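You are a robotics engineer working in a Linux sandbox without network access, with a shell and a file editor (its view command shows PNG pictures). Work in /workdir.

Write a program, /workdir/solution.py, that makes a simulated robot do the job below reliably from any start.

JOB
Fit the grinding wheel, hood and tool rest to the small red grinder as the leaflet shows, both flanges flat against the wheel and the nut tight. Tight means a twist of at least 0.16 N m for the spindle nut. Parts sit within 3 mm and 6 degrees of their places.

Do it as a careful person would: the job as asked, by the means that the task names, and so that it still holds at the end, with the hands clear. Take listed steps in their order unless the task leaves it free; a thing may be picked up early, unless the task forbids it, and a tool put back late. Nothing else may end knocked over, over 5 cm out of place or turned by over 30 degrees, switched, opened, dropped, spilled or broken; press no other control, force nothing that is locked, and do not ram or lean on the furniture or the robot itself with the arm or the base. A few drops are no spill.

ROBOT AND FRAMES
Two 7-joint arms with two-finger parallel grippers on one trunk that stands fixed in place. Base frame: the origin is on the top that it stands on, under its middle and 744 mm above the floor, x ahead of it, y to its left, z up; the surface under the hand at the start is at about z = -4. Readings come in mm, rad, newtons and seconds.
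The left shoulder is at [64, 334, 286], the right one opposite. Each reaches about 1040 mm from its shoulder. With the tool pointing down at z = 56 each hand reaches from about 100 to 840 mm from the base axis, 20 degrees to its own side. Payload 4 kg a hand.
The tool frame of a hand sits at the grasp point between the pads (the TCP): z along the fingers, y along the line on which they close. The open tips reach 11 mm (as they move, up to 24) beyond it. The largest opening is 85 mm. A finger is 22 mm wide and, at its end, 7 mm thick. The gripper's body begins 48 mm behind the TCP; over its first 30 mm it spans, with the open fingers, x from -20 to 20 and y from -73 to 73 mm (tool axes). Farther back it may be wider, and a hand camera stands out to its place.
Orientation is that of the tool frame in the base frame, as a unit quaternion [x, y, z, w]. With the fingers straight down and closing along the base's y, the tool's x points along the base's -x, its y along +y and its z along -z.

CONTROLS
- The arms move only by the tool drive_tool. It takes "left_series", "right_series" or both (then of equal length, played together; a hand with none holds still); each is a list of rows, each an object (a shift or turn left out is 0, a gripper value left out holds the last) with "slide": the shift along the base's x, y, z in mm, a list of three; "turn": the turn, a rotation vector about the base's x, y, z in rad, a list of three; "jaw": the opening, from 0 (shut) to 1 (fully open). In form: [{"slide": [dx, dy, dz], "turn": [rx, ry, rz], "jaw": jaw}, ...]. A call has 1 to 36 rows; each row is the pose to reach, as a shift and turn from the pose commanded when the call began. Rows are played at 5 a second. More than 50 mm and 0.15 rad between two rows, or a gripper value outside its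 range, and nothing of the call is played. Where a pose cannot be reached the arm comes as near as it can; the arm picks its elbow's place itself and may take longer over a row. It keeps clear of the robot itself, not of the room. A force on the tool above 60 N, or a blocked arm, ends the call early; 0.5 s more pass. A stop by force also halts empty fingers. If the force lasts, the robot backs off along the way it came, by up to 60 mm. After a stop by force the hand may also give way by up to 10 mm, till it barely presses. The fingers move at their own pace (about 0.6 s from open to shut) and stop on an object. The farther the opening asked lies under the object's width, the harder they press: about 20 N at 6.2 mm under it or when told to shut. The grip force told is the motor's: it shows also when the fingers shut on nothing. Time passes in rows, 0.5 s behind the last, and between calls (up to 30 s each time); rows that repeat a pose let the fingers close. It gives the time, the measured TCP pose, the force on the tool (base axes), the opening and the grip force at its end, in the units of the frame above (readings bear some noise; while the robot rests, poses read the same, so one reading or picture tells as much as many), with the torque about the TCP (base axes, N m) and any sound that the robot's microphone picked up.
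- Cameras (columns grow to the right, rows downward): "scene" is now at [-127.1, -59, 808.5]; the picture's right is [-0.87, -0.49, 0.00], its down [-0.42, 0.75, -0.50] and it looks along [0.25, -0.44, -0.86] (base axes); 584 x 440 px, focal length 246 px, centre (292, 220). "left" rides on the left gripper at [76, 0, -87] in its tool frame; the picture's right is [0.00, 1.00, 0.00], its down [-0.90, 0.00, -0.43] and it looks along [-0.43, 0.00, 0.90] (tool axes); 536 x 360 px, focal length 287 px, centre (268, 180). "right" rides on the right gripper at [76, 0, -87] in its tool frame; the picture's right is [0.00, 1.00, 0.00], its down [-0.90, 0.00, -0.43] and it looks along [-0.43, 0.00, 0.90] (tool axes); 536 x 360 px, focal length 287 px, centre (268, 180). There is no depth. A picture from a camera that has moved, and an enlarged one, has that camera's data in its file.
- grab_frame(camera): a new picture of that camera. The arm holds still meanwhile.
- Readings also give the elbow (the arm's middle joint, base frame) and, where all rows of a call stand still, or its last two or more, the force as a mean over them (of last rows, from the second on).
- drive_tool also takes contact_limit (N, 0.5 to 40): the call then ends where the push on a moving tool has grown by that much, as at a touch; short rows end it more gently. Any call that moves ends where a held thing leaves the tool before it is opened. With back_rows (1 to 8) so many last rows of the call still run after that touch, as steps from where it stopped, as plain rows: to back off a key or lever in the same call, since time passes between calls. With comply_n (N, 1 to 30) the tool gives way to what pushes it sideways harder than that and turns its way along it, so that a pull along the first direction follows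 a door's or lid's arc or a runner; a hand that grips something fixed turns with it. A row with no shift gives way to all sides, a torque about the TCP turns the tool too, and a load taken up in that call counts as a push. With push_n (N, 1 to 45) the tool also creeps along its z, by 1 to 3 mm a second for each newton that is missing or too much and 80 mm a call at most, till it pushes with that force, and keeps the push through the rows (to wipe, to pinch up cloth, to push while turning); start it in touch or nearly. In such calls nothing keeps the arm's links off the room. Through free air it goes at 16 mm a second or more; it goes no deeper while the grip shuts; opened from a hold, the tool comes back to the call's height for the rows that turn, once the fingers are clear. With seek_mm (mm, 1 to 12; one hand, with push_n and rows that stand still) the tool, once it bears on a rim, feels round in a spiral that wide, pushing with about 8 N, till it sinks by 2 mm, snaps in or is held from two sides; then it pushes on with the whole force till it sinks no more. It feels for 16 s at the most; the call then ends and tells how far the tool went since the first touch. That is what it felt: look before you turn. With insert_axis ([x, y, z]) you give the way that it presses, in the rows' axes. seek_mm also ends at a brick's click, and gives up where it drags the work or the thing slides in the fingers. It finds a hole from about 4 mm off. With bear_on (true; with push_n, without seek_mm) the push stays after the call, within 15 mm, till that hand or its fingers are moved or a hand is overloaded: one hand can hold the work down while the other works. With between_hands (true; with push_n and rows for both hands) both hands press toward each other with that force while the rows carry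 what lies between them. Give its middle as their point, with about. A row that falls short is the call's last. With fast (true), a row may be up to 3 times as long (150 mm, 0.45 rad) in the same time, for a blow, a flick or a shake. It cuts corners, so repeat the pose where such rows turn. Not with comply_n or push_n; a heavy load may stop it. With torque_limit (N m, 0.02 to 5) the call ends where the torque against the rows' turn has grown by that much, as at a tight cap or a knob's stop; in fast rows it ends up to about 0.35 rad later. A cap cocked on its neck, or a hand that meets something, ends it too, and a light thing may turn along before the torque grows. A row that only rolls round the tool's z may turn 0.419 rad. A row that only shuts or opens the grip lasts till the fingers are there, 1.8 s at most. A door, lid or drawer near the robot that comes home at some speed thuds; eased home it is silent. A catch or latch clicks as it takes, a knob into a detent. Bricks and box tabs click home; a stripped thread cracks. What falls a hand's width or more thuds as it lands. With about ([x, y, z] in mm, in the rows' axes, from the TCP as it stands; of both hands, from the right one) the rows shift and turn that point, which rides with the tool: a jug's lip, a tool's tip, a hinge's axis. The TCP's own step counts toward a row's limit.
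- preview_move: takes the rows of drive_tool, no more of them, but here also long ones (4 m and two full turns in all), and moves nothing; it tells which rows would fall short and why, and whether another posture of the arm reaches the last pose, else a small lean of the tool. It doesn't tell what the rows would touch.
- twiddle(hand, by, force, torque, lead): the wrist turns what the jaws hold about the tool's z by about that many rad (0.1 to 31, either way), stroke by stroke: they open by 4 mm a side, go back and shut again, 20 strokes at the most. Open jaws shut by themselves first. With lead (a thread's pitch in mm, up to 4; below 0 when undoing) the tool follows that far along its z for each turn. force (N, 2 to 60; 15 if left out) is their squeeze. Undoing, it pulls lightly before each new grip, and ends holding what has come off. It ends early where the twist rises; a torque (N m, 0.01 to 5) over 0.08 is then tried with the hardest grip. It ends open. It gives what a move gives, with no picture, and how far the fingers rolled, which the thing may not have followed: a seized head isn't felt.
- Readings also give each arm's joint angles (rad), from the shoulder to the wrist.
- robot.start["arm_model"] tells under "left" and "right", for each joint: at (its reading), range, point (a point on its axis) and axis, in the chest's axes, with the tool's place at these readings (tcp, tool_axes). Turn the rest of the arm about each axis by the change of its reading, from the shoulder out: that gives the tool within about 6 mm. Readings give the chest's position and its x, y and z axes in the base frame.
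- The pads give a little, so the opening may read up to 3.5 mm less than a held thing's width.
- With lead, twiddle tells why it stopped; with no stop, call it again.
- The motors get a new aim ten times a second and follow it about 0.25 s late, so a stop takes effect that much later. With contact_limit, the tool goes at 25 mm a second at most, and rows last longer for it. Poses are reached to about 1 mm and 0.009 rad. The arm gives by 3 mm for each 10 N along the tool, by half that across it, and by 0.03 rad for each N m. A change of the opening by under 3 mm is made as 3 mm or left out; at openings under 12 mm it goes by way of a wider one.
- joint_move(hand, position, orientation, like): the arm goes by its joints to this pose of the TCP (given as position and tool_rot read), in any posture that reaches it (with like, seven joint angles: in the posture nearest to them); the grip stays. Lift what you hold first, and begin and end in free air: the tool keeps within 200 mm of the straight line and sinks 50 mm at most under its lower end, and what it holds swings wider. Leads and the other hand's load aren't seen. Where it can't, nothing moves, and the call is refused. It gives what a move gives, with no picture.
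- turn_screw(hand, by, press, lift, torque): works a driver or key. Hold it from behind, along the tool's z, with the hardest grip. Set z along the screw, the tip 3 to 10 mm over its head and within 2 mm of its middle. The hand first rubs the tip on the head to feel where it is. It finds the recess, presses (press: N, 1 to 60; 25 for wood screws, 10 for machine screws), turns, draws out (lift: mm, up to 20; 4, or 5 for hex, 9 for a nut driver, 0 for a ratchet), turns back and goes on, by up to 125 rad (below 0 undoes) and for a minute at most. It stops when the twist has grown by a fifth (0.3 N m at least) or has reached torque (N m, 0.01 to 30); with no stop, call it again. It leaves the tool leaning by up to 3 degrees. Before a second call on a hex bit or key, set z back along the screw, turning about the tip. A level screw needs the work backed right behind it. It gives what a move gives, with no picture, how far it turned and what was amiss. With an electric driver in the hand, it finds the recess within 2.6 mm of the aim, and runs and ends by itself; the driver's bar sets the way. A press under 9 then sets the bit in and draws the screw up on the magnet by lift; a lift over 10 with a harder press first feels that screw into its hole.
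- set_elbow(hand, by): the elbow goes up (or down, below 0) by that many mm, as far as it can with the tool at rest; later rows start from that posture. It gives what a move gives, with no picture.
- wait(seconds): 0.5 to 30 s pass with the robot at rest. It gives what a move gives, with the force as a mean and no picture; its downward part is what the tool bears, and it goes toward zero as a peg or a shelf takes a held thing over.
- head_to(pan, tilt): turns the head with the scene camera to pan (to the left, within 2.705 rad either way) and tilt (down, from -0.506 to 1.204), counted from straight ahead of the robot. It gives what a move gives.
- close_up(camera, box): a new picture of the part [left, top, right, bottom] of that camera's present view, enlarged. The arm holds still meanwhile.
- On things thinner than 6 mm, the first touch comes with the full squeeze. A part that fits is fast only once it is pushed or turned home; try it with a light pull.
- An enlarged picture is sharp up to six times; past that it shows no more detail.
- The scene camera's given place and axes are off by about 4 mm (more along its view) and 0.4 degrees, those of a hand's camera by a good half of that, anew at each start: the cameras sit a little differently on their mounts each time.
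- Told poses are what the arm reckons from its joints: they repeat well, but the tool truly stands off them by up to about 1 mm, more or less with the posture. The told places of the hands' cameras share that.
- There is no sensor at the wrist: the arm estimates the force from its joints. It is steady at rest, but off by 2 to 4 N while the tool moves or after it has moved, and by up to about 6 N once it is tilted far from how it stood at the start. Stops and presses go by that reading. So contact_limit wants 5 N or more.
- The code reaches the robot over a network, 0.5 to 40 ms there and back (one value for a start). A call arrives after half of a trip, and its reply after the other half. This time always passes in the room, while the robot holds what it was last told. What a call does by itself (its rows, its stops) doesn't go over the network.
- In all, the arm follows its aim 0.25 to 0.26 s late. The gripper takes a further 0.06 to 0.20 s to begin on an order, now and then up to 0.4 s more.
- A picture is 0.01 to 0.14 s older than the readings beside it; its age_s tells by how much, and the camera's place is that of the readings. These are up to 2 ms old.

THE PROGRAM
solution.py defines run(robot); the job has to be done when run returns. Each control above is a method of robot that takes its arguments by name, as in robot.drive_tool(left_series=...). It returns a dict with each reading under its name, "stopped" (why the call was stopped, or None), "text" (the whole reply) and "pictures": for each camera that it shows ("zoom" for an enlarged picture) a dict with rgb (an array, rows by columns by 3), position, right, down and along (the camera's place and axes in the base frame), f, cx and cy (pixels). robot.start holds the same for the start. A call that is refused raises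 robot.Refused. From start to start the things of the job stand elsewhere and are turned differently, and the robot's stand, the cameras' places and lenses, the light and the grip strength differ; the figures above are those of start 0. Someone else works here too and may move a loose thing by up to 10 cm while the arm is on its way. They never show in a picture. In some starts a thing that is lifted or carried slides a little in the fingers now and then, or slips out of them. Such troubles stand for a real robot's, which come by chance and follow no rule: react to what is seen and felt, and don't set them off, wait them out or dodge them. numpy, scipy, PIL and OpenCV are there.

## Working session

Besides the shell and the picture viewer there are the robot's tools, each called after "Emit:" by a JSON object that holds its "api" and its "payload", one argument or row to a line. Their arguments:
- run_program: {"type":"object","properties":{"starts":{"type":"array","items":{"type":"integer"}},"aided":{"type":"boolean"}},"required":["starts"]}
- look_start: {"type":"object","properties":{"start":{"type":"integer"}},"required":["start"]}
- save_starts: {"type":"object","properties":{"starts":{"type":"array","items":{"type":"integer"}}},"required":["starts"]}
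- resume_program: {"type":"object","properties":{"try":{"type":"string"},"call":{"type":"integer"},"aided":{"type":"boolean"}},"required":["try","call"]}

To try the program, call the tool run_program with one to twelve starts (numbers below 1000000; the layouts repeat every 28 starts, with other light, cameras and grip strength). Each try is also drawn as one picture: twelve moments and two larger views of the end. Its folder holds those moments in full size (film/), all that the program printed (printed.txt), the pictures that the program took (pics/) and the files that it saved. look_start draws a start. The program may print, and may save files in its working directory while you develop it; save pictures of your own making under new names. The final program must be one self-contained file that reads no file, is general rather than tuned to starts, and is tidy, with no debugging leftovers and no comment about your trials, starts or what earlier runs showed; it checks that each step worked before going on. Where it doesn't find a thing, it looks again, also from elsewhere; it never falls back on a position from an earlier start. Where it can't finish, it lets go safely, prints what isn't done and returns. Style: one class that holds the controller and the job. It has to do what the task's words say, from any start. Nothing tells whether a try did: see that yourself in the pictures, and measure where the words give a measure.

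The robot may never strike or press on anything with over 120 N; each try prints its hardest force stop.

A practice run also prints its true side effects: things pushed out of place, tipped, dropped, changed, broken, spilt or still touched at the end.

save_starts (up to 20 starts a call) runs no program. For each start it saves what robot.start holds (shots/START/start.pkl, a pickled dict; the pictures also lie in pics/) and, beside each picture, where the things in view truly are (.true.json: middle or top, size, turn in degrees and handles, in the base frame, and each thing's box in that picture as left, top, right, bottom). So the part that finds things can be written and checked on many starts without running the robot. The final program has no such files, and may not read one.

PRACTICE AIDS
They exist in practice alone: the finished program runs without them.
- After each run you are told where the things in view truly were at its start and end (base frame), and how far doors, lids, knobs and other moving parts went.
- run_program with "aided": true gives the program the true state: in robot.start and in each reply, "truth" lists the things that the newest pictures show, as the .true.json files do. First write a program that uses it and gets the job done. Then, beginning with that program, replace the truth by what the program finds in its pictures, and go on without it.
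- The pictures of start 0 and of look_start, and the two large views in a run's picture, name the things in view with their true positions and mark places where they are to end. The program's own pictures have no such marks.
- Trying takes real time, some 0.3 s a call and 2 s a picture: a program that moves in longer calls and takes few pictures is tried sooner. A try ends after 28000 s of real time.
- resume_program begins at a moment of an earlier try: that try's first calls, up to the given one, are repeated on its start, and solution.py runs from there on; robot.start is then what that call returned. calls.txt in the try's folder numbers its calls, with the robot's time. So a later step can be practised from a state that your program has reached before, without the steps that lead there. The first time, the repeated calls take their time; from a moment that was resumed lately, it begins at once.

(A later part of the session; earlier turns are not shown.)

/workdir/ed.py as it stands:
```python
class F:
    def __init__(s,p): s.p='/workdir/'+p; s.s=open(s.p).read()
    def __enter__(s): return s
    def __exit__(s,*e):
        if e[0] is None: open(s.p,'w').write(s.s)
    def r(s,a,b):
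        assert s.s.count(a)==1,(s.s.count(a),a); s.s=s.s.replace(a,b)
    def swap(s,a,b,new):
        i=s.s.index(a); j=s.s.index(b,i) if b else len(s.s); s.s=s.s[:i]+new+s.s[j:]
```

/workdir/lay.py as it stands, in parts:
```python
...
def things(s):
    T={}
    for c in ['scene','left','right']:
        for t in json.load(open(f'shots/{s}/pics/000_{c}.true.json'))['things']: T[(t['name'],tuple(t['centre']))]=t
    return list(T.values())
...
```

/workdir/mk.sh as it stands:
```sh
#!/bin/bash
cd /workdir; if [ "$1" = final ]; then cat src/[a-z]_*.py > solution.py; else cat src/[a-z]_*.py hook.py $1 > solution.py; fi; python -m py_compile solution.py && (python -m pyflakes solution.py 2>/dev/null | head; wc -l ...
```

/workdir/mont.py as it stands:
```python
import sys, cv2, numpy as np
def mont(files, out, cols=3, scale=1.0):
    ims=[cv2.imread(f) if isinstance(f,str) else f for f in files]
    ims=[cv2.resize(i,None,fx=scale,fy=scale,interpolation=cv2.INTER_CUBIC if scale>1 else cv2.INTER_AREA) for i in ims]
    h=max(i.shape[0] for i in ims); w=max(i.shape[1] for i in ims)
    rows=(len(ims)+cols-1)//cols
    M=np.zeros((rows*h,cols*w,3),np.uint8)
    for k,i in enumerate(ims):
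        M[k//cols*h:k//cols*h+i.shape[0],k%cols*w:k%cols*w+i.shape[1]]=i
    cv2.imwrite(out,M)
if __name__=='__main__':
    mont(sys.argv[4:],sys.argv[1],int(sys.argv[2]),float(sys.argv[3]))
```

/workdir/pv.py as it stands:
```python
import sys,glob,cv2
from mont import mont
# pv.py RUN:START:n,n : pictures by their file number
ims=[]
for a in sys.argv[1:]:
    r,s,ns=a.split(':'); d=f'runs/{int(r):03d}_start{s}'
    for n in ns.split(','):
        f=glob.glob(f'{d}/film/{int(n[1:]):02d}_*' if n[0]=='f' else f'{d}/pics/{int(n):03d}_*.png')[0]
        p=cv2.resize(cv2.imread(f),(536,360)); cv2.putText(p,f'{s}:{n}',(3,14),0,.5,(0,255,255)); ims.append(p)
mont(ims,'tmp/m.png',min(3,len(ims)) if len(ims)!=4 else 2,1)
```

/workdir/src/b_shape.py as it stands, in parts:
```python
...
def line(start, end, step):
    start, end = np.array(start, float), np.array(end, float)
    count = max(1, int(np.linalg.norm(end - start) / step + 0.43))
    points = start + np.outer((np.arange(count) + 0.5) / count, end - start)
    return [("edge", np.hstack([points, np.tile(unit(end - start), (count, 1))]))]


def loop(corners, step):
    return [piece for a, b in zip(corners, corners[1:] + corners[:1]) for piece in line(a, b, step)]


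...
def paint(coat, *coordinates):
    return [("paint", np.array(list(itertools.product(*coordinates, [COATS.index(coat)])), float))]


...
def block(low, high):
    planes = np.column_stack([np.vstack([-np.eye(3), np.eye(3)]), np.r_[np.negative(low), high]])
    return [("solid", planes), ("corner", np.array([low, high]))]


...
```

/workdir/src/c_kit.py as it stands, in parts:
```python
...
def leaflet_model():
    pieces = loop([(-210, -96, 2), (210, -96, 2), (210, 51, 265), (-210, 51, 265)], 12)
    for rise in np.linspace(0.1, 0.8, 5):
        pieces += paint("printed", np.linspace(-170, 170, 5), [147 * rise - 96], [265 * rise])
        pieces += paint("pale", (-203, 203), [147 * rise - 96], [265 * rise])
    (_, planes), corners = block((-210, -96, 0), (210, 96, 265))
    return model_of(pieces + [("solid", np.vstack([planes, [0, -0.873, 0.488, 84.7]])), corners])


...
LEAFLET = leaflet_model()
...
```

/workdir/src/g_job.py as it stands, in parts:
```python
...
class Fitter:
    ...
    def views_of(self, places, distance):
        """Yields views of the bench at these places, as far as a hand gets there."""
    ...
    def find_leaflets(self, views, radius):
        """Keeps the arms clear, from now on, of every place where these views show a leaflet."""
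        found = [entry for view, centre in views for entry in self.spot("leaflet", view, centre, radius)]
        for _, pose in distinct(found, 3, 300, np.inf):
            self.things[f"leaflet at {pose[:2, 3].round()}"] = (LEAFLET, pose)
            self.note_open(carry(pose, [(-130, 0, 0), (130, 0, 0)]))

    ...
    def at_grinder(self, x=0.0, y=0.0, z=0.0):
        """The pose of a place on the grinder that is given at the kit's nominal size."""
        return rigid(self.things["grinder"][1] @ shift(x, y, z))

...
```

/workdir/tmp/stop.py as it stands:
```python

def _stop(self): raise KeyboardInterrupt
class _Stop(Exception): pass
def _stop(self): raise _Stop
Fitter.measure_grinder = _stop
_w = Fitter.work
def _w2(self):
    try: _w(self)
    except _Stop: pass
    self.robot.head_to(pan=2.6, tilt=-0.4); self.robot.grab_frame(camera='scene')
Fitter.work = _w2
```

```bash
cd /workdir && python pv.py 041:32:14,15,37,38 && cat dev.py | head -40; grep -n "leaflet" old/solution_036.py
```

```text
import glob,pickle,cv2,numpy as np
from mont import mont
from scipy.spatial.transform import Rotation as Rot
np.set_printoptions(suppress=True,precision=2,linewidth=160)
def load(pat):
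    out=[]
    for f in sorted(glob.glob(pat)):
        P=pickle.load(open(f,'rb')); P['rgb']=cv2.imdecode(P.pop('png'),1); P['file']=f
        c=P['cam']
        if c!='scene':
            P['tp']=np.array(P['state'][c+'_position']); P['tR']=Rot.from_quat(P['state'][c+'_tool_rot']).as_matrix(); P['w']=P['state'][c+'_gripper_width']
        out.append(P)
    return out
def bgr(P,g=1.0): return np.ascontiguousarray((255*(P['rgb'][:,:,::-1]/255.)**g).astype(np.uint8))
def _ray(P,uv):
    d=P['along']+((uv[0]-P['cx'])*P['right']+(uv[1]-P['cy'])*P['down'])/P['f']; return d/np.linalg.norm(d)
def tri(*obs):
    A=np.zeros((3,3)); b=np.zeros(3)
    for P,uv in obs:
        d=_ray(P,uv); M=np.eye(3)-np.outer(d,d); A+=M; b+=M@P['position']
    return np.linalg.solve(A,b)
def onplane(P,uv,X,n):
    d=_ray(P,uv); n=np.array(n,float); return P['position']+d*((np.array(X)-P['position'])@n)/(d@n)
def loadpic(f):
    import json
    P={k:np.array(v) if isinstance(v,list) else v for k,v in json.load(open(f+'.json')).items()}
    P['rgb']=cv2.imread(f+'.png')[:,:,::-1].copy(); return P
import os
for _f in sorted(glob.glob('/workdir/src/[a-g]_*.py')): exec(compile(open(_f).read(),_f,'exec'))
def overlay(view,items,k=1.5,g=.8):
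    im=cv2.resize(bgr(view,g),None,fx=k,fy=k,interpolation=cv2.INTER_CUBIC)
    for model,pose in items:
        f=probe(view,model,pose,.5)
        if not f: continue
        ok=(f['weights']*(np.abs(f['offsets'])<max(1,.25*f['zoom']))).max(1)
        for p,o in zip(f['pixels'],ok):
            cv2.circle(im,tuple(((p*k-.5)*16).astype(int)),18,(0,255,0) if o>.4 else (255,0,255),-1,cv2.LINE_AA,4)
    return im
import inspect,re
from scipy.spatial import cKDTree
270:def leaflet_model():
290:LEAFLET = leaflet_model()
1114:        return [({"grinder": GRINDER, "leaflet": LEAFLET}.get(name) or PARTS[name].model, ALONE)]
1121:            "leaflet": ([sized(0.94), ALONE, sized(1.06)], range(-150, -29, 4), 8),
1125:        members, spread = self.members(name), (5, 5, 3 * (name == "leaflet"), 0, 0, 0.1, 0.03 * (name != "rack"))
1132:                if confirmed > 0.4 + 0.15 * (name == "leaflet"):
1222:    def find_leaflets(self):
1223:        """Looks round with the head for the leaflets, which stand in the arms' way."""
1228:            found += self.spot("leaflet", view, on_level(view, view["centre"], 150), 520)
1230:            self.things[f"leaflet {number}"] = (dict(LEAFLET), pose)
1681:            self.find_leaflets()
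```

View /workdir/tmp/m.png

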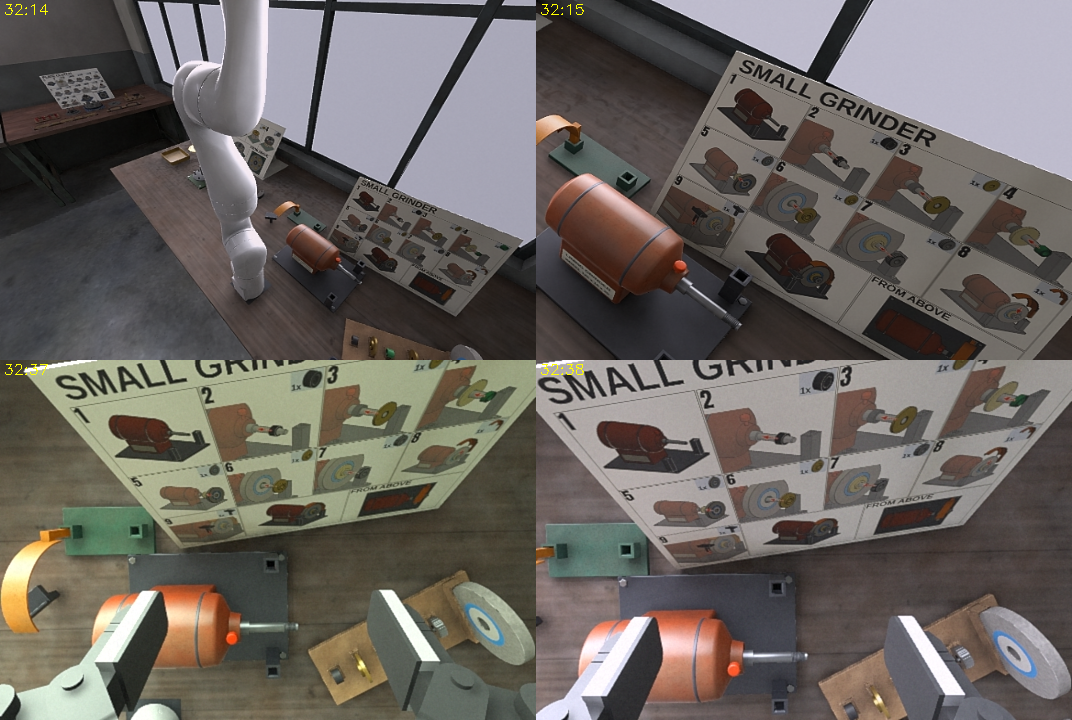

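```bash
cd /workdir && cp -r src old/src_ctx8 && python - <<'E'
from ed import F
with F('src/c_kit.py') as f:
    f.swap('def leaflet_model():','    (_, planes), corners = block((-210, -96, 0)','''def leaflet_model():
    def face(x, rise):
        return x, 147 * rise - 96, 263 * rise + 2

    pieces = loop([face(-210, 0), face(210, 0), face(210, 1), face(-210, 1)], 10)
    for rise in (0.31, 0.605, 0.895):
        pieces += line(face(-200, rise), face(200, rise), 20)
    for x, rise in ((-100, 0.025), (0, 0.31), (100, 0.31)):
        pieces += line(face(x, rise), face(x, 0.895), 20)
    for _, y, z in (face(0, rise) for rise in np.linspace(0.1, 0.8, 5)):
        pieces += paint("printed", np.linspace(-170, 170, 5), [y], [z]) + paint("pale", (-203, 203), [y], [z])
''')
E
cat tmp/lf0.py; ./mk.sh tmp/stop.py; sed -n 1,200p hook.py | grep -n "leaflet"
```

```text
import pickle,glob,re,numpy as np
T={}
for d in sorted(glob.glob('runs/0[34]*/rec.pkl')):
    s=int(re.search(r'start(\d+)',d)[1]); st,rec=pickle.load(open(d,'rb'))
    for R in [st]+[r[2] for r in rec[:45]]:
        for t in R.get('truth',[]):
            if t['name']=='leaflet':
                L=T.setdefault(s%28,[])
                if all(np.linalg.norm(np.subtract(t['centre'],c))>200 for c,_ in L): L.append((t['centre'],t['yaw']))
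pickle.dump(T,open('tmp/leaf.pkl','wb')); print(len(T),[len(v) for v in T.values()])
for d in sorted(glob.glob('runs/0[34]*/log.txt')):
    s=int(re.search(r'start(\d+)',d)[1]); txt=open(d).read()
    N=[np.array(m.split(),float) for m in re.findall(r'note leaflet \d \[(.*?)\]',txt)]; G=re.findall(r'note grinder \[(.*?)\]',txt)
    if not G: continue
    g=np.array(G[-1].split(),float); L=sorted(T[s%28],key=lambda l:np.linalg.norm(l[0]-g))
    e=[min([np.linalg.norm((n-l[0])[:2]) for n in N],default=999) for l in L]
    if e[0]>18 or len(N)>sum(x<150 for x in e): print(d,np.round(e),len(N))
1847 solution.py
44:_NAMES = {'collar': 'spacer collar', 'inner flange': 'wheel flange', 'outer flange': 'wheel flange', 'bush': 'reducing bush', 'wheel': 'grinding wheel', 'nut': 'spindle nut', 'hood': 'wheel hood', 'tool rest': 'tool rest', 'rack': 'wheel rack', 'leaflet': 'leaflet', 'holder': 'peg holder'}
45:_MID = {'inner flange': (-2.5, 0, 0), 'outer flange': (2.5, 0, 0), 'hood': (0, 23.3, 9.7), 'tool rest': (0, 0, -24.1), 'rack': (0, 0, 16), 'leaflet': (0, 0, 132.5), 'holder': (0, 0, 17)}
47:    key = 'leaflet' if 'leaflet' in name else name
68:        _F['truth'] = [t for t in _F.get('truth', []) if t['name'] not in names or t['name'] == 'leaflet' and t not in r['truth']] + r['truth']
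73:_wrap('find_leaflets', lambda s, r, *a: [P('note leaflet 0', _ps(p), _cmp(s, n, p)) for n, (_, p) in s.things.items() if 'leaflet' in n])
```

Emit:
{"api": "run_program", "payload": {
  "starts": [32,50,61,72,76,78,80,115,1,2,5,9],
  "aided": true
}}

```text
start 32: the program ran to its end; ended at 43 s after 37 calls; force stops 0; side effects: none; picture: runs/042_start32/film.png
truly, at the start (base frame, mm): spacer collar middle [168.0, 2.0, 22.0], turned 28.0 degrees; wheel flange middle [189.0, -37.0, 34.0], turned -152.0 degrees; reducing bush middle [212.0, -80.0, 20.0], turned 28.0 degrees; grinding wheel middle [284.0, -215.0, 74.0], turned 28.0 degrees; wheel flange middle [237.0, -127.0, 34.0], turned 28.0 degrees; tool rest middle [310.0, 497.0, 30.0], turned -51.0 degrees; wheel hood middle [359.0, 450.0, 74.0], turned -89.0 degrees; spindle nut middle [258.0, -165.0, 27.0], turned 28.0 degrees; leaflet middle [527.0, 67.0, 142.0], turned -81.0 degrees; wheel rack middle [229.0, -111.0, 16.0], turned -62.0 degrees; peg holder middle [423.0, 394.0, 17.0], turned -89.0 degrees; burnt clutch shoe middle [385.0, 661.0, 10.0], turned -82.0 degrees
truly, at the end (base frame, mm): spacer collar middle [168.0, 2.0, 22.0], turned 28.0 degrees; wheel flange middle [189.0, -37.0, 34.0], turned -152.0 degrees; grinding wheel middle [284.0, -215.0, 74.0], turned 28.0 degrees; tool rest middle [310.0, 497.0, 30.0], turned -51.0 degrees; wheel hood middle [359.0, 450.0, 74.0], turned -89.0 degrees; spindle nut middle [258.0, -165.0, 27.0], turned 28.0 degrees; leaflet middle [527.0, 67.0, 142.0], turned -81.0 degrees

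start 50: the program ran to its end; ended at 41 s after 38 calls; force stops 0; side effects: none; picture: runs/042_start50/film.png
truly, at the start (base frame, mm): spacer collar middle [236.0, -699.0, 15.0], turned -33.0 degrees; wheel flange middle [214.0, -732.0, 26.0], turned 147.0 degrees; reducing bush middle [190.0, -769.0, 13.0], turned -33.0 degrees; grinding wheel middle [113.0, -885.0, 62.0], turned -33.0 degrees; wheel flange middle [163.0, -810.0, 26.0], turned -33.0 degrees; tool rest middle [200.0, -303.0, 22.0], turned 101.0 degrees; wheel hood middle [335.0, -220.0, 62.0], turned -70.0 degrees; spindle nut middle [142.0, -843.0, 20.0], turned -33.0 degrees; burnt clutch shoe middle [379.0, -70.0, 5.0], turned -87.0 degrees; burnt clutch shoe middle [385.0, 5.0, 5.0], turned -94.0 degrees; relined clutch shoe middle [391.0, 78.0, 4.0], turned -107.0 degrees; peg holder middle [406.0, -249.0, 11.0], turned -70.0 degrees; knurled nut middle [405.0, 149.0, 1.0], turned -94.0 degrees; relined clutch shoe middle [235.0, -61.0, 4.0], turned -98.0 degrees; leaflet middle [600.0, 226.0, 126.0], turned -94.0 degrees; relined clutch shoe middle [240.0, 14.0, 4.0], turned -89.0 degrees
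truly, at the end (base frame, mm): spacer collar middle [236.0, -699.0, 15.0], turned -33.0 degrees; wheel flange middle [214.0, -732.0, 26.0], turned 147.0 degrees; reducing bush middle [190.0, -769.0, 13.0], turned -33.0 degrees; wheel flange middle [163.0, -810.0, 26.0], turned -33.0 degrees; tool rest middle [200.0, -303.0, 22.0], turned 101.0 degrees; wheel hood middle [335.0, -220.0, 62.0], turned -70.0 degrees; spindle nut middle [142.0, -843.0, 20.0], turned -33.0 degrees; leaflet middle [437.0, -608.0, 126.0], turned -95.0 degrees

start 61: the program ran to its end; ended at 45 s after 34 calls; force stops 0; side effects: none; picture: runs/042_start61/film.png
truly, at the start (base frame, mm): wheel flange middle [121.0, -780.0, 29.0], turned -167.0 degrees; grinding wheel middle [164.0, -966.0, 66.0], turned 13.0 degrees; wheel flange middle [143.0, -874.0, 29.0], turned 13.0 degrees; tool rest middle [227.0, -299.0, 25.0], turned -89.0 degrees; wheel hood middle [358.0, -194.0, 66.0], turned -81.0 degrees; spindle nut middle [152.0, -914.0, 22.0], turned 13.0 degrees; burnt clutch shoe middle [375.0, -69.0, 6.0], turned -80.0 degrees; burnt clutch shoe middle [371.0, 6.0, 6.0], turned -87.0 degrees; peg holder middle [424.0, -238.0, 13.0], turned -81.0 degrees; leaflet middle [498.0, -657.0, 122.0], turned -108.0 degrees; relined clutch shoe middle [368.0, 79.0, 6.0], turned -100.0 degrees; leaflet middle [557.0, 252.0, 122.0], turned -87.0 degrees; knurled nut middle [373.0, 151.0, 3.0], turned -87.0 degrees; relined clutch shoe middle [231.0, -79.0, 6.0], turned -91.0 degrees; relined clutch shoe middle [226.0, -4.0, 6.0], turned -82.0 degrees
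truly, at the end (base frame, mm): wheel flange middle [121.0, -780.0, 29.0], turned -167.0 degrees; reducing bush middle [131.0, -825.0, 15.0], turned 13.0 degrees; grinding wheel middle [164.0, -966.0, 66.0], turned 13.0 degrees; wheel flange middle [143.0, -874.0, 29.0], turned 13.0 degrees; tool rest middle [227.0, -299.0, 25.0], turned -89.0 degrees; wheel hood middle [358.0, -194.0, 66.0], turned -81.0 degrees; spindle nut middle [152.0, -914.0, 22.0], turned 13.0 degrees; leaflet middle [498.0, -657.0, 122.0], turned -108.0 degrees

start 72: the program ran to its end; ended at 46 s after 37 calls; force stops 0; side effects: none; picture: runs/042_start72/film.png
truly, at the start (base frame, mm): spacer collar middle [438.0, -104.0, 17.0], turned -28.0 degrees; wheel flange middle [419.0, -139.0, 29.0], turned 152.0 degrees; reducing bush middle [398.0, -178.0, 16.0], turned -28.0 degrees; grinding wheel middle [332.0, -302.0, 65.0], turned -28.0 degrees; wheel flange middle [375.0, -222.0, 29.0], turned -28.0 degrees; tool rest middle [338.0, 352.0, 34.0], turned -18.0 degrees; wheel hood middle [252.0, 396.0, 65.0], turned -87.0 degrees; spindle nut middle [356.0, -257.0, 22.0], turned -28.0 degrees; wheel rack middle [383.0, -207.0, 12.0], turned -118.0 degrees; leaflet middle [619.0, 64.0, 129.0], turned -84.0 degrees; peg holder middle [312.0, 348.0, 13.0], turned -87.0 degrees
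truly, at the end (base frame, mm): spacer collar middle [438.0, -104.0, 17.0], turned -28.0 degrees; wheel flange middle [419.0, -139.0, 29.0], turned 152.0 degrees; reducing bush middle [398.0, -178.0, 16.0], turned -28.0 degrees; grinding wheel middle [332.0, -302.0, 65.0], turned -28.0 degrees; wheel flange middle [375.0, -222.0, 29.0], turned -28.0 degrees; tool rest middle [338.0, 352.0, 34.0], turned -18.0 degrees; wheel hood middle [252.0, 396.0, 65.0], turned -87.0 degrees; spindle nut middle [356.0, -257.0, 22.0], turned -28.0 degrees; leaflet middle [619.0, 64.0, 129.0], turned -84.0 degrees

start 76: the program ran to its end; ended at 45 s after 40 calls; force stops 0; side effects: none; picture: runs/042_start76/film.png
truly, at the start (base frame, mm): spacer collar middle [555.0, -459.0, 14.0], turned 46.0 degrees; wheel flange middle [584.0, -488.0, 26.0], turned -134.0 degrees; reducing bush middle [616.0, -519.0, 12.0], turned 46.0 degrees; grinding wheel middle [719.0, -619.0, 62.0], turned 46.0 degrees; wheel flange middle [652.0, -554.0, 26.0], turned 46.0 degrees; tool rest middle [369.0, -161.0, 22.0], turned -83.0 degrees; wheel hood middle [129.0, -163.0, 62.0], turned -35.0 degrees; spindle nut middle [681.0, -583.0, 19.0], turned 46.0 degrees; burnt clutch shoe middle [252.0, 70.0, 3.0], turned -45.0 degrees; peg holder middle [205.0, -145.0, 10.0], turned -35.0 degrees; relined clutch shoe middle [140.0, -21.0, 3.0], turned -56.0 degrees; burnt clutch shoe middle [207.0, 128.0, 10.0], turned 38.0 degrees; relined clutch shoe middle [93.0, 38.0, 3.0], turned -47.0 degrees
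truly, at the end (base frame, mm): spacer collar middle [555.0, -459.0, 14.0], turned 46.0 degrees; wheel flange middle [584.0, -488.0, 26.0], turned -134.0 degrees; reducing bush middle [616.0, -519.0, 12.0], turned 46.0 degrees; grinding wheel middle [719.0, -619.0, 62.0], turned 46.0 degrees; wheel flange middle [652.0, -554.0, 26.0], turned 46.0 degrees; tool rest middle [369.0, -161.0, 22.0], turned -83.0 degrees; spindle nut middle [681.0, -583.0, 19.0], turned 46.0 degrees; leaflet middle [771.0, -284.0, 118.0], turned -39.0 degrees

start 78: the program ran to its end; ended at 46 s after 39 calls; force stops 0; side effects: none; picture: runs/042_start78/film.png
truly, at the start (base frame, mm): wheel flange middle [215.0, -732.0, 26.0], turned 147.0 degrees; grinding wheel middle [114.0, -885.0, 62.0], turned -33.0 degrees; wheel flange middle [163.0, -810.0, 26.0], turned -33.0 degrees; tool rest middle [200.0, -303.0, 22.0], turned 101.0 degrees; wheel hood middle [336.0, -220.0, 62.0], turned -70.0 degrees; spindle nut middle [142.0, -843.0, 20.0], turned -33.0 degrees; leaflet middle [437.0, -608.0, 126.0], turned -95.0 degrees; burnt clutch shoe middle [379.0, -70.0, 5.0], turned -87.0 degrees; burnt clutch shoe middle [385.0, 5.0, 5.0], turned -94.0 degrees; relined clutch shoe middle [235.0, -61.0, 4.0], turned -98.0 degrees; relined clutch shoe middle [391.0, 78.0, 4.0], turned -107.0 degrees; relined clutch shoe middle [240.0, 14.0, 4.0], turned -89.0 degrees; peg holder middle [407.0, -249.0, 11.0], turned -70.0 degrees
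truly, at the end (base frame, mm): spacer collar middle [236.0, -699.0, 15.0], turned -33.0 degrees; wheel flange middle [215.0, -732.0, 26.0], turned 147.0 degrees; reducing bush middle [190.0, -769.0, 13.0], turned -33.0 degrees; grinding wheel middle [114.0, -885.0, 62.0], turned -33.0 degrees; wheel flange middle [163.0, -810.0, 26.0], turned -33.0 degrees; tool rest middle [200.0, -303.0, 22.0], turned 101.0 degrees; wheel hood middle [336.0, -220.0, 62.0], turned -70.0 degrees; spindle nut middle [142.0, -843.0, 20.0], turned -33.0 degrees; leaflet middle [437.0, -608.0, 126.0], turned -95.0 degrees

start 80: the program ran to its end; ended at 47 s after 38 calls; force stops 0; side effects: none; picture: runs/042_start80/film.png
truly, at the start (base frame, mm): wheel flange middle [139.0, -771.0, 31.0], turned 176.0 degrees; grinding wheel middle [124.0, -963.0, 68.0], turned -4.0 degrees; wheel flange middle [131.0, -868.0, 31.0], turned -4.0 degrees; tool rest middle [199.0, -263.0, 37.0], turned -128.0 degrees; wheel hood middle [137.0, -158.0, 68.0], turned -74.0 degrees; spindle nut middle [128.0, -909.0, 24.0], turned -4.0 degrees; leaflet middle [521.0, 234.0, 142.0], turned -93.0 degrees; burnt clutch shoe middle [307.0, -67.0, 8.0], turned -86.0 degrees; burnt clutch shoe middle [311.0, 8.0, 8.0], turned -93.0 degrees; relined clutch shoe middle [315.0, 82.0, 8.0], turned -106.0 degrees; knurled nut middle [328.0, 153.0, 5.0], turned -93.0 degrees; peg holder middle [209.0, -193.0, 15.0], turned -74.0 degrees; leaflet middle [418.0, -634.0, 142.0], turned -99.0 degrees
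truly, at the end (base frame, mm): spacer collar middle [142.0, -730.0, 19.0], turned -4.0 degrees; wheel flange middle [139.0, -771.0, 31.0], turned 176.0 degrees; leaflet middle [418.0, -634.0, 142.0], turned -99.0 degrees

start 115: the program ran to its end; ended at 46 s after 38 calls; force stops 0; side effects: none; picture: runs/042_start115/film.png
truly, at the start (base frame, mm): wheel flange middle [95.0, -701.0, 28.0], turned -174.0 degrees; grinding wheel middle [116.0, -892.0, 66.0], turned 6.0 degrees; wheel flange middle [105.0, -797.0, 28.0], turned 6.0 degrees; tool rest middle [308.0, -410.0, 32.0], turned -10.0 degrees; wheel hood middle [263.0, -185.0, 65.0], turned -124.0 degrees; spindle nut middle [110.0, -839.0, 21.0], turned 6.0 degrees; leaflet middle [491.0, -712.0, 135.0], turned -76.0 degrees; burnt clutch shoe middle [362.0, -24.0, 6.0], turned -91.0 degrees; burnt clutch shoe middle [360.0, -99.0, 6.0], turned -84.0 degrees; relined clutch shoe middle [365.0, 50.0, 5.0], turned -104.0 degrees; leaflet middle [567.0, 207.0, 135.0], turned -91.0 degrees; knurled nut middle [376.0, 121.0, 2.0], turned -91.0 degrees; relined clutch shoe middle [217.0, -22.0, 5.0], turned -86.0 degrees; relined clutch shoe middle [216.0, -97.0, 5.0], turned -95.0 degrees
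truly, at the end (base frame, mm): spacer collar middle [90.0, -660.0, 16.0], turned 6.0 degrees; wheel flange middle [95.0, -701.0, 28.0], turned -174.0 degrees; reducing bush middle [100.0, -747.0, 15.0], turned 6.0 degrees; tool rest middle [308.0, -410.0, 32.0], turned -10.0 degrees; leaflet middle [491.0, -712.0, 135.0], turned -76.0 degrees

start 1: the program ran to its end; ended at 46 s after 34 calls; force stops 0; side effects: none; picture: runs/042_start1/film.png
truly, at the start (base frame, mm): spacer collar middle [314.0, -565.0, 18.0], turned 21.0 degrees; wheel flange middle [328.0, -602.0, 30.0], turned -159.0 degrees; reducing bush middle [344.0, -644.0, 16.0], turned 21.0 degrees; grinding wheel middle [395.0, -776.0, 66.0], turned 21.0 degrees; wheel flange middle [362.0, -690.0, 30.0], turned 21.0 degrees; tool rest middle [365.0, -175.0, 26.0], turned 89.0 degrees; wheel hood middle [181.0, -70.0, 66.0], turned -107.0 degrees; spindle nut middle [376.0, -728.0, 23.0], turned 21.0 degrees; wheel rack middle [356.0, -675.0, 13.0], turned -69.0 degrees; burnt clutch shoe middle [359.0, 77.0, 9.0], turned -76.0 degrees
truly, at the end (base frame, mm): spacer collar middle [314.0, -565.0, 18.0], turned 21.0 degrees; wheel flange middle [328.0, -602.0, 30.0], turned -159.0 degrees; reducing bush middle [344.0, -644.0, 16.0], turned 21.0 degrees; wheel flange middle [362.0, -690.0, 30.0], turned 21.0 degrees; tool rest middle [365.0, -175.0, 26.0], turned 89.0 degrees; wheel hood middle [181.0, -70.0, 66.0], turned -107.0 degrees; leaflet middle [603.0, -391.0, 138.0], turned -92.0 degrees

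start 2: the program ran to its end; ended at 46 s after 36 calls; force stops 0; side effects: none; picture: runs/042_start2/film.png
truly, at the start (base frame, mm): spacer collar middle [265.0, -326.0, 18.0], turned 51.0 degrees; wheel flange middle [298.0, -352.0, 31.0], turned -129.0 degrees; reducing bush middle [334.0, -381.0, 17.0], turned 51.0 degrees; grinding wheel middle [449.0, -472.0, 68.0], turned 51.0 degrees; wheel flange middle [374.0, -413.0, 31.0], turned 51.0 degrees; tool rest middle [255.0, 76.0, 27.0], turned 19.0 degrees; wheel hood middle [8.0, 138.0, 68.0], turned -46.0 degrees; spindle nut middle [407.0, -439.0, 24.0], turned 51.0 degrees; leaflet middle [512.0, -132.0, 126.0], turned -55.0 degrees; wheel rack middle [361.0, -402.0, 13.0], turned -39.0 degrees
truly, at the end (base frame, mm): spacer collar middle [265.0, -326.0, 18.0], turned 51.0 degrees; wheel flange middle [298.0, -352.0, 31.0], turned -129.0 degrees; reducing bush middle [334.0, -381.0, 17.0], turned 51.0 degrees; grinding wheel middle [449.0, -472.0, 68.0], turned 51.0 degrees; tool rest middle [255.0, 76.0, 27.0], turned 19.0 degrees; leaflet middle [512.0, -132.0, 126.0], turned -55.0 degrees

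start 5: the program ran to its end; ended at 44 s after 36 calls; force stops 0; side effects: none; picture: runs/042_start5/film.png
truly, at the start (base frame, mm): spacer collar middle [111.0, -740.0, 17.0], turned 13.0 degrees; wheel flange middle [121.0, -780.0, 29.0], turned -167.0 degrees; reducing bush middle [131.0, -825.0, 15.0], turned 13.0 degrees; grinding wheel middle [164.0, -966.0, 66.0], turned 13.0 degrees; wheel flange middle [143.0, -874.0, 29.0], turned 13.0 degrees; tool rest middle [227.0, -299.0, 25.0], turned -89.0 degrees; wheel hood middle [358.0, -194.0, 66.0], turned -81.0 degrees; spindle nut middle [152.0, -914.0, 22.0], turned 13.0 degrees; burnt clutch shoe middle [375.0, -69.0, 6.0], turned -80.0 degrees; burnt clutch shoe middle [371.0, 6.0, 6.0], turned -87.0 degrees; peg holder middle [424.0, -238.0, 13.0], turned -81.0 degrees; relined clutch shoe middle [368.0, 79.0, 6.0], turned -100.0 degrees; leaflet middle [557.0, 252.0, 122.0], turned -87.0 degrees; knurled nut middle [373.0, 151.0, 3.0], turned -87.0 degrees; relined clutch shoe middle [231.0, -79.0, 6.0], turned -91.0 degrees; relined clutch shoe middle [226.0, -4.0, 6.0], turned -82.0 degrees
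truly, at the end (base frame, mm): spacer collar middle [111.0, -740.0, 17.0], turned 13.0 degrees; wheel flange middle [121.0, -780.0, 29.0], turned -167.0 degrees; reducing bush middle [131.0, -825.0, 15.0], turned 13.0 degrees; tool rest middle [227.0, -299.0, 25.0], turned -89.0 degrees; wheel hood middle [358.0, -194.0, 66.0], turned -81.0 degrees; leaflet middle [498.0, -657.0, 122.0], turned -108.0 degrees

start 9: the program ran to its end; ended at 43 s after 38 calls; force stops 0; side effects: none; picture: runs/042_start9/film.png
truly, at the start (base frame, mm): wheel flange middle [189.0, -35.0, 27.0], turned 152.0 degrees; grinding wheel middle [103.0, -200.0, 63.0], turned -28.0 degrees; tool rest middle [566.0, 298.0, 23.0], turned 112.0 degrees; wheel hood middle [499.0, 482.0, 63.0], turned -159.0 degrees; spindle nut middle [127.0, -154.0, 20.0], turned -28.0 degrees; peg holder middle [471.0, 409.0, 11.0], turned -159.0 degrees; leaflet middle [547.0, 23.0, 118.0], turned -122.0 degrees; relined clutch shoe middle [595.0, 548.0, 5.0], turned -135.0 degrees
truly, at the end (base frame, mm): spacer collar middle [208.0, 0.0, 15.0], turned -28.0 degrees; wheel flange middle [189.0, -35.0, 27.0], turned 152.0 degrees; reducing bush middle [168.0, -75.0, 14.0], turned -28.0 degrees; grinding wheel middle [103.0, -200.0, 63.0], turned -28.0 degrees; wheel flange middle [145.0, -119.0, 27.0], turned -28.0 degrees; tool rest middle [566.0, 298.0, 23.0], turned 112.0 degrees; wheel hood middle [499.0, 482.0, 63.0], turned -159.0 degrees; spindle nut middle [127.0, -154.0, 20.0], turned -28.0 degrees; leaflet middle [547.0, 23.0, 118.0], turned -122.0 degrees
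```

```bash
cd /workdir && for s in 32 50 61 72 76 78 80 115 1 2 5 9; do echo "== $s"; grep "note leaflet" runs/042_start$s/log.txt | sed 's/note leaflet 0//; s/ t0.0//; s/tilt.*//' | awk '!seen[substr($0,12)]++' | cut -c1-150; grep "spot_leaflet" runs/042_start$s/log.txt | awk 'NR%2==0{printf "%s:%s/%s ",$1,$7,$8}END{print ""}'; done
```

```text
== 32
  20    26  [521.4  69.8  -5.2] y-81.2 k1.085 ERR [-5.6  2.8 -3.4] true [527.0, 67.0, 142.0] yaw -81.0 
13:0.13/194 14:0.43/235 15:0.32/163 16:0.37/145 17:0.11/184 20:0.68/235 31:0.48/200 32:0.29/195 33:0.49/167 34:0.32/200 35:0.18/181 
== 50
  21    23  [600.8 225.3  -4.7] y-94.0 k0.988 ERR [ 0.8 -0.7  0.2] true [600.0, 226.0, 126.0] yaw -94.0 
  21    23  [ 440.2 -607.7   -3.6] y-94.7 k0.991 ERR [-159.8 -833.7    1.6] true [600.0, 226.0, 126.0] yaw -94.0 
  36    37  [ 440.2 -607.7   -3.6] y-94.7 k0.991 ERR [3.2 0.3 1.6] true [437.0, -608.0, 126.0] yaw -95.0 
  36    37  [ 438.2 -607.3    5.1] y-95.6 k0.977 ERR [1.2 0.7 8.5] true [437.0, -608.0, 126.0] yaw -95.0 
13:0.68/235 14:0.44/235 17:0.43/213 18:0.72/171 19:0.22/228 20:0.19/235 21:0.28/208 32:0.73/187 33:0.38/188 34:0.25/202 35:0.48/208 36:0.61/147 
== 61
  21    25  [ 503.9 -663.1   -5.4] y-107.2 k0.962 ERR [ 5.9 -6.1 -0. ] true [498.0, -657.0, 122.0] yaw -108.0 
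  21    25  [559.5 252.1  -3.3] y-86.9 k0.956 ERR [2.5 0.1 1.4] true [557.0, 252.0, 122.0] yaw -87.0 
  32    41  [ 500.1 -657.    -0.3] y-107.5 k0.950 ERR [2.1 0.  3.6] true [498.0, -657.0, 122.0] yaw -108.0 
13:0.66/235 14:0.36/235 17:0.74/170 18:0.17/216 19:0.23/233 20:0.16/232 21:0.47/214 32:0.81/218 
== 72
  20    26  [622.4  61.7  -3.7] y-84.4 k1.000 ERR [ 3.4 -2.3 -0.2] true [619.0, 64.0, 129.0] yaw -84.0 
  35    42  [619.5  63.6   3.4] y-84.4 k0.996 ERR [ 0.5 -0.4  6.4] true [619.0, 64.0, 129.0] yaw -84.0 
13:0.14/226 14:0.39/163 15:0.20/199 16:0.30/200 17:0.12/235 20:0.78/235 31:0.67/134 32:0.18/150 33:0.21/188 34:0.13/191 35:0.22/163 
== 76
  23    26  [ 770.3 -282.1   -3.9] y-38.8 k0.957 
  38    41  [ 770.3 -282.1   -3.9] y-38.8 k0.957 ERR [-0.7  1.9  4.8] true [771.0, -284.0, 118.0] yaw -39.0 
  38    41  [ 772.4 -284.8    2.2] y-39.1 k0.935 ERR [ 1.4 -0.8  8.1] true [771.0, -284.0, 118.0] yaw -39.0 
13:0.75/235 14:0.19/235 15:0.75/235 16:0.22/235 17:0.46/235 20:0.73/235 21:0.74/235 22:0.19/235 23:0.54/235 34:0.78/155 35:0.61/174 36:0.34/159 37:0.11/180 38:0.19/223 
== 78
  21    25  [609.  229.5  -4.9] y-93.8 k0.999 ERR [172.  837.5   1.4] true [437.0, -608.0, 126.0] yaw -95.0 
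  21    25  [ 448.3 -612.    -4.4] y-94.6 k1.004 ERR [11.3 -4.   2.6] true [437.0, -608.0, 126.0] yaw -95.0 
  37    42  [ 437.6 -605.9    5.3] y-95.3 k0.975 ERR [0.6 2.1 8.5] true [437.0, -608.0, 126.0] yaw -95.0 
13:0.71/235 14:0.26/235 17:0.18/211 18:0.45/205 19:0.20/235 20:0.78/160 21:0.11/235 33:0.71/211 34:0.21/231 35:0.26/229 36:0.26/228 37:0.18/214 
== 80
  21    25  [532.1 238.8  -5.3] y-93.1 k1.092 ERR [11.1  4.8 -2.6] true [521.0, 234.0, 142.0] yaw -93.0 
  21    25  [ 431.5 -638.8   -5.8] y-98.4 k1.093 ERR [13.5 -4.8 -3. ] true [418.0, -634.0, 142.0] yaw -99.0 
  36    43  [ 393.3 -729.6   -0.4] y-98.9 k0.983 ERR [-24.7 -95.6 -12.1] true [418.0, -634.0, 142.0] yaw -99.0 
13:0.68/235 14:0.34/235 17:0.69/135 18:0.17/217 19:0.29/235 20:0.17/235 21:0.12/235 32:0.37/210 33:0.42/191 34:0.44/201 35:0.56/167 36:0.43/194 
== 115
  21    25  [567.5 209.8  -3.1] y-91.6 k1.054 ERR [0.5 2.8 1.6] true [567.0, 207.0, 135.0] yaw -91.0 
  21    25  [ 497.2 -711.    -4.8] y-75.9 k1.056 ERR [6.2 1.  0.1] true [491.0, -712.0, 135.0] yaw -76.0 
  36    42  [ 492.7 -712.6   -0.3] y-76.3 k1.059 ERR [ 1.7 -0.6  5.1] true [491.0, -712.0, 135.0] yaw -76.0 
13:0.67/235 14:0.32/235 17:0.43/213 18:0.14/235 19:0.70/153 20:0.13/235 21:0.20/235 32:0.30/217 33:0.42/213 34:0.57/184 35:0.46/186 36:0.20/194 
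== 1
  17    25  [ 618.3 -384.5   -3.1] y-91.8 k1.067 
  17    25  [523.9 426.1  -5.2] y-82.6 k1.072 
  32    42  [ 618.3 -384.5   -3.1] y-91.8 k1.067 ERR [15.3  6.5  0.3] true [603.0, -391.0, 138.0] yaw -92.0 
  32    42  [523.9 426.1  -5.2] y-82.6 k1.072 ERR [-79.1 817.1  -1.1] true [603.0, -391.0, 138.0] yaw -92.0 
13:0.76/235 14:0.59/235 17:0.74/235 28:0.42/191 29:0.51/188 30:0.44/182 31:0.43/163 32:0.40/190 
== 2
  19    25  [ 524.6 -124.8   -5.1] y-54.8 k0.974 ERR [12.6  7.2 -2.1] true [512.0, -132.0, 126.0] yaw -55.0 
  34    42  [ 513.9 -133.7   -1.4] y-54.7 k0.980 ERR [ 1.9 -1.7  2.5] true [512.0, -132.0, 126.0] yaw -55.0 
13:0.85/235 14:0.30/235 17:0.80/235 18:0.37/235 19:0.45/233 30:0.72/148 31:0.27/204 32:0.23/197 33:0.36/163 34:0.19/176 
== 5
  20    23  [552.1 256.5  -4.6] y-86.6 k0.947 ERR [-4.9  4.5 -1.1] true [557.0, 252.0, 122.0] yaw -87.0 
  20    23  [ 497.2 -646.8   -2.1] y-107.0 k0.947 ERR [ -59.8 -898.8    1.4] true [557.0, 252.0, 122.0] yaw -87.0 
  34    40  [ 497.2 -646.8   -2.1] y-107.0 k0.947 ERR [-0.8 10.2  1.4] true [498.0, -657.0, 122.0] yaw -108.0 
  34    40  [ 498.8 -659.     0.5] y-107.9 k0.957 ERR [ 0.8 -2.   5.2] true [498.0, -657.0, 122.0] yaw -108.0 
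13:0.64/235 16:0.68/170 17:0.16/229 18:0.20/231 19:0.16/215 20:0.18/235 31:0.68/181 32:0.64/141 33:0.51/196 34:0.26/165 
== 9
  24    25  [549.7  19.1  -3.4] y-122.0 k0.928 ERR [ 2.7 -3.9  1.6] true [547.0, 23.0, 118.0] yaw -122.0 
  36    40  [547.3  22.3   3.9] y-121.5 k0.920 ERR [ 0.3 -0.7  7.8] true [547.0, 23.0, 118.0] yaw -122.0 
13:0.17/72 14:0.29/235 15:0.20/235 16:0.21/72 17:0.21/235 20:0.80/235 21:0.35/235 22:0.34/235 23:0.22/235 24:0.20/235 35:0.76/149 36:0.49/172 
```

```bash
cd /workdir && python - <<'E'
from ed import F
with F('src/g_job.py') as f:
    f.r('''                self.find_leaflets(self.views_of([self.at_grinder(30, 150)[:3, 3]], 480), 260)
''','''                behind = self.at_grinder(30, 150)[:3, 3]
                if not any(model is LEAFLET and np.linalg.norm(pose[:3, 3] - behind) < 350
                           for model, pose in self.things.values()):
                    self.find_leaflets(self.views_of([behind, behind], 480), 260)
''')
E
cat sm.sh; ./mk.sh; awk 'length>120' src/*.py
```

```text
#!/bin/bash
# sm.sh RUN : one-line summaries
for d in runs/$(printf %03d $1)_*; do echo -n "${d:9}: "; awk '/ OFF /{n=$4; if($5!~/^[0-9]/){v=$6;a=$7}else{v=$5;a=$6}; o[n]=v "/" int(a*57.3+.5)} / feel /{f=$4} /REGRASP/{r++} /!!/{t++} / cpu /{c=$4} END{printf "feel %s",f; for(k in o) printf " %s %s",substr(k,1,3),o[k]; print " regr",r+0,"tr",t+0,"cpu",c}' $d/log.txt; grep TWISTS $d/log.txt | awk '{printf "   n%d",NF-3; for(i=NF-9;i<=NF;i++) printf " %s",$i; print ""}'; done
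1839 solution.py
```

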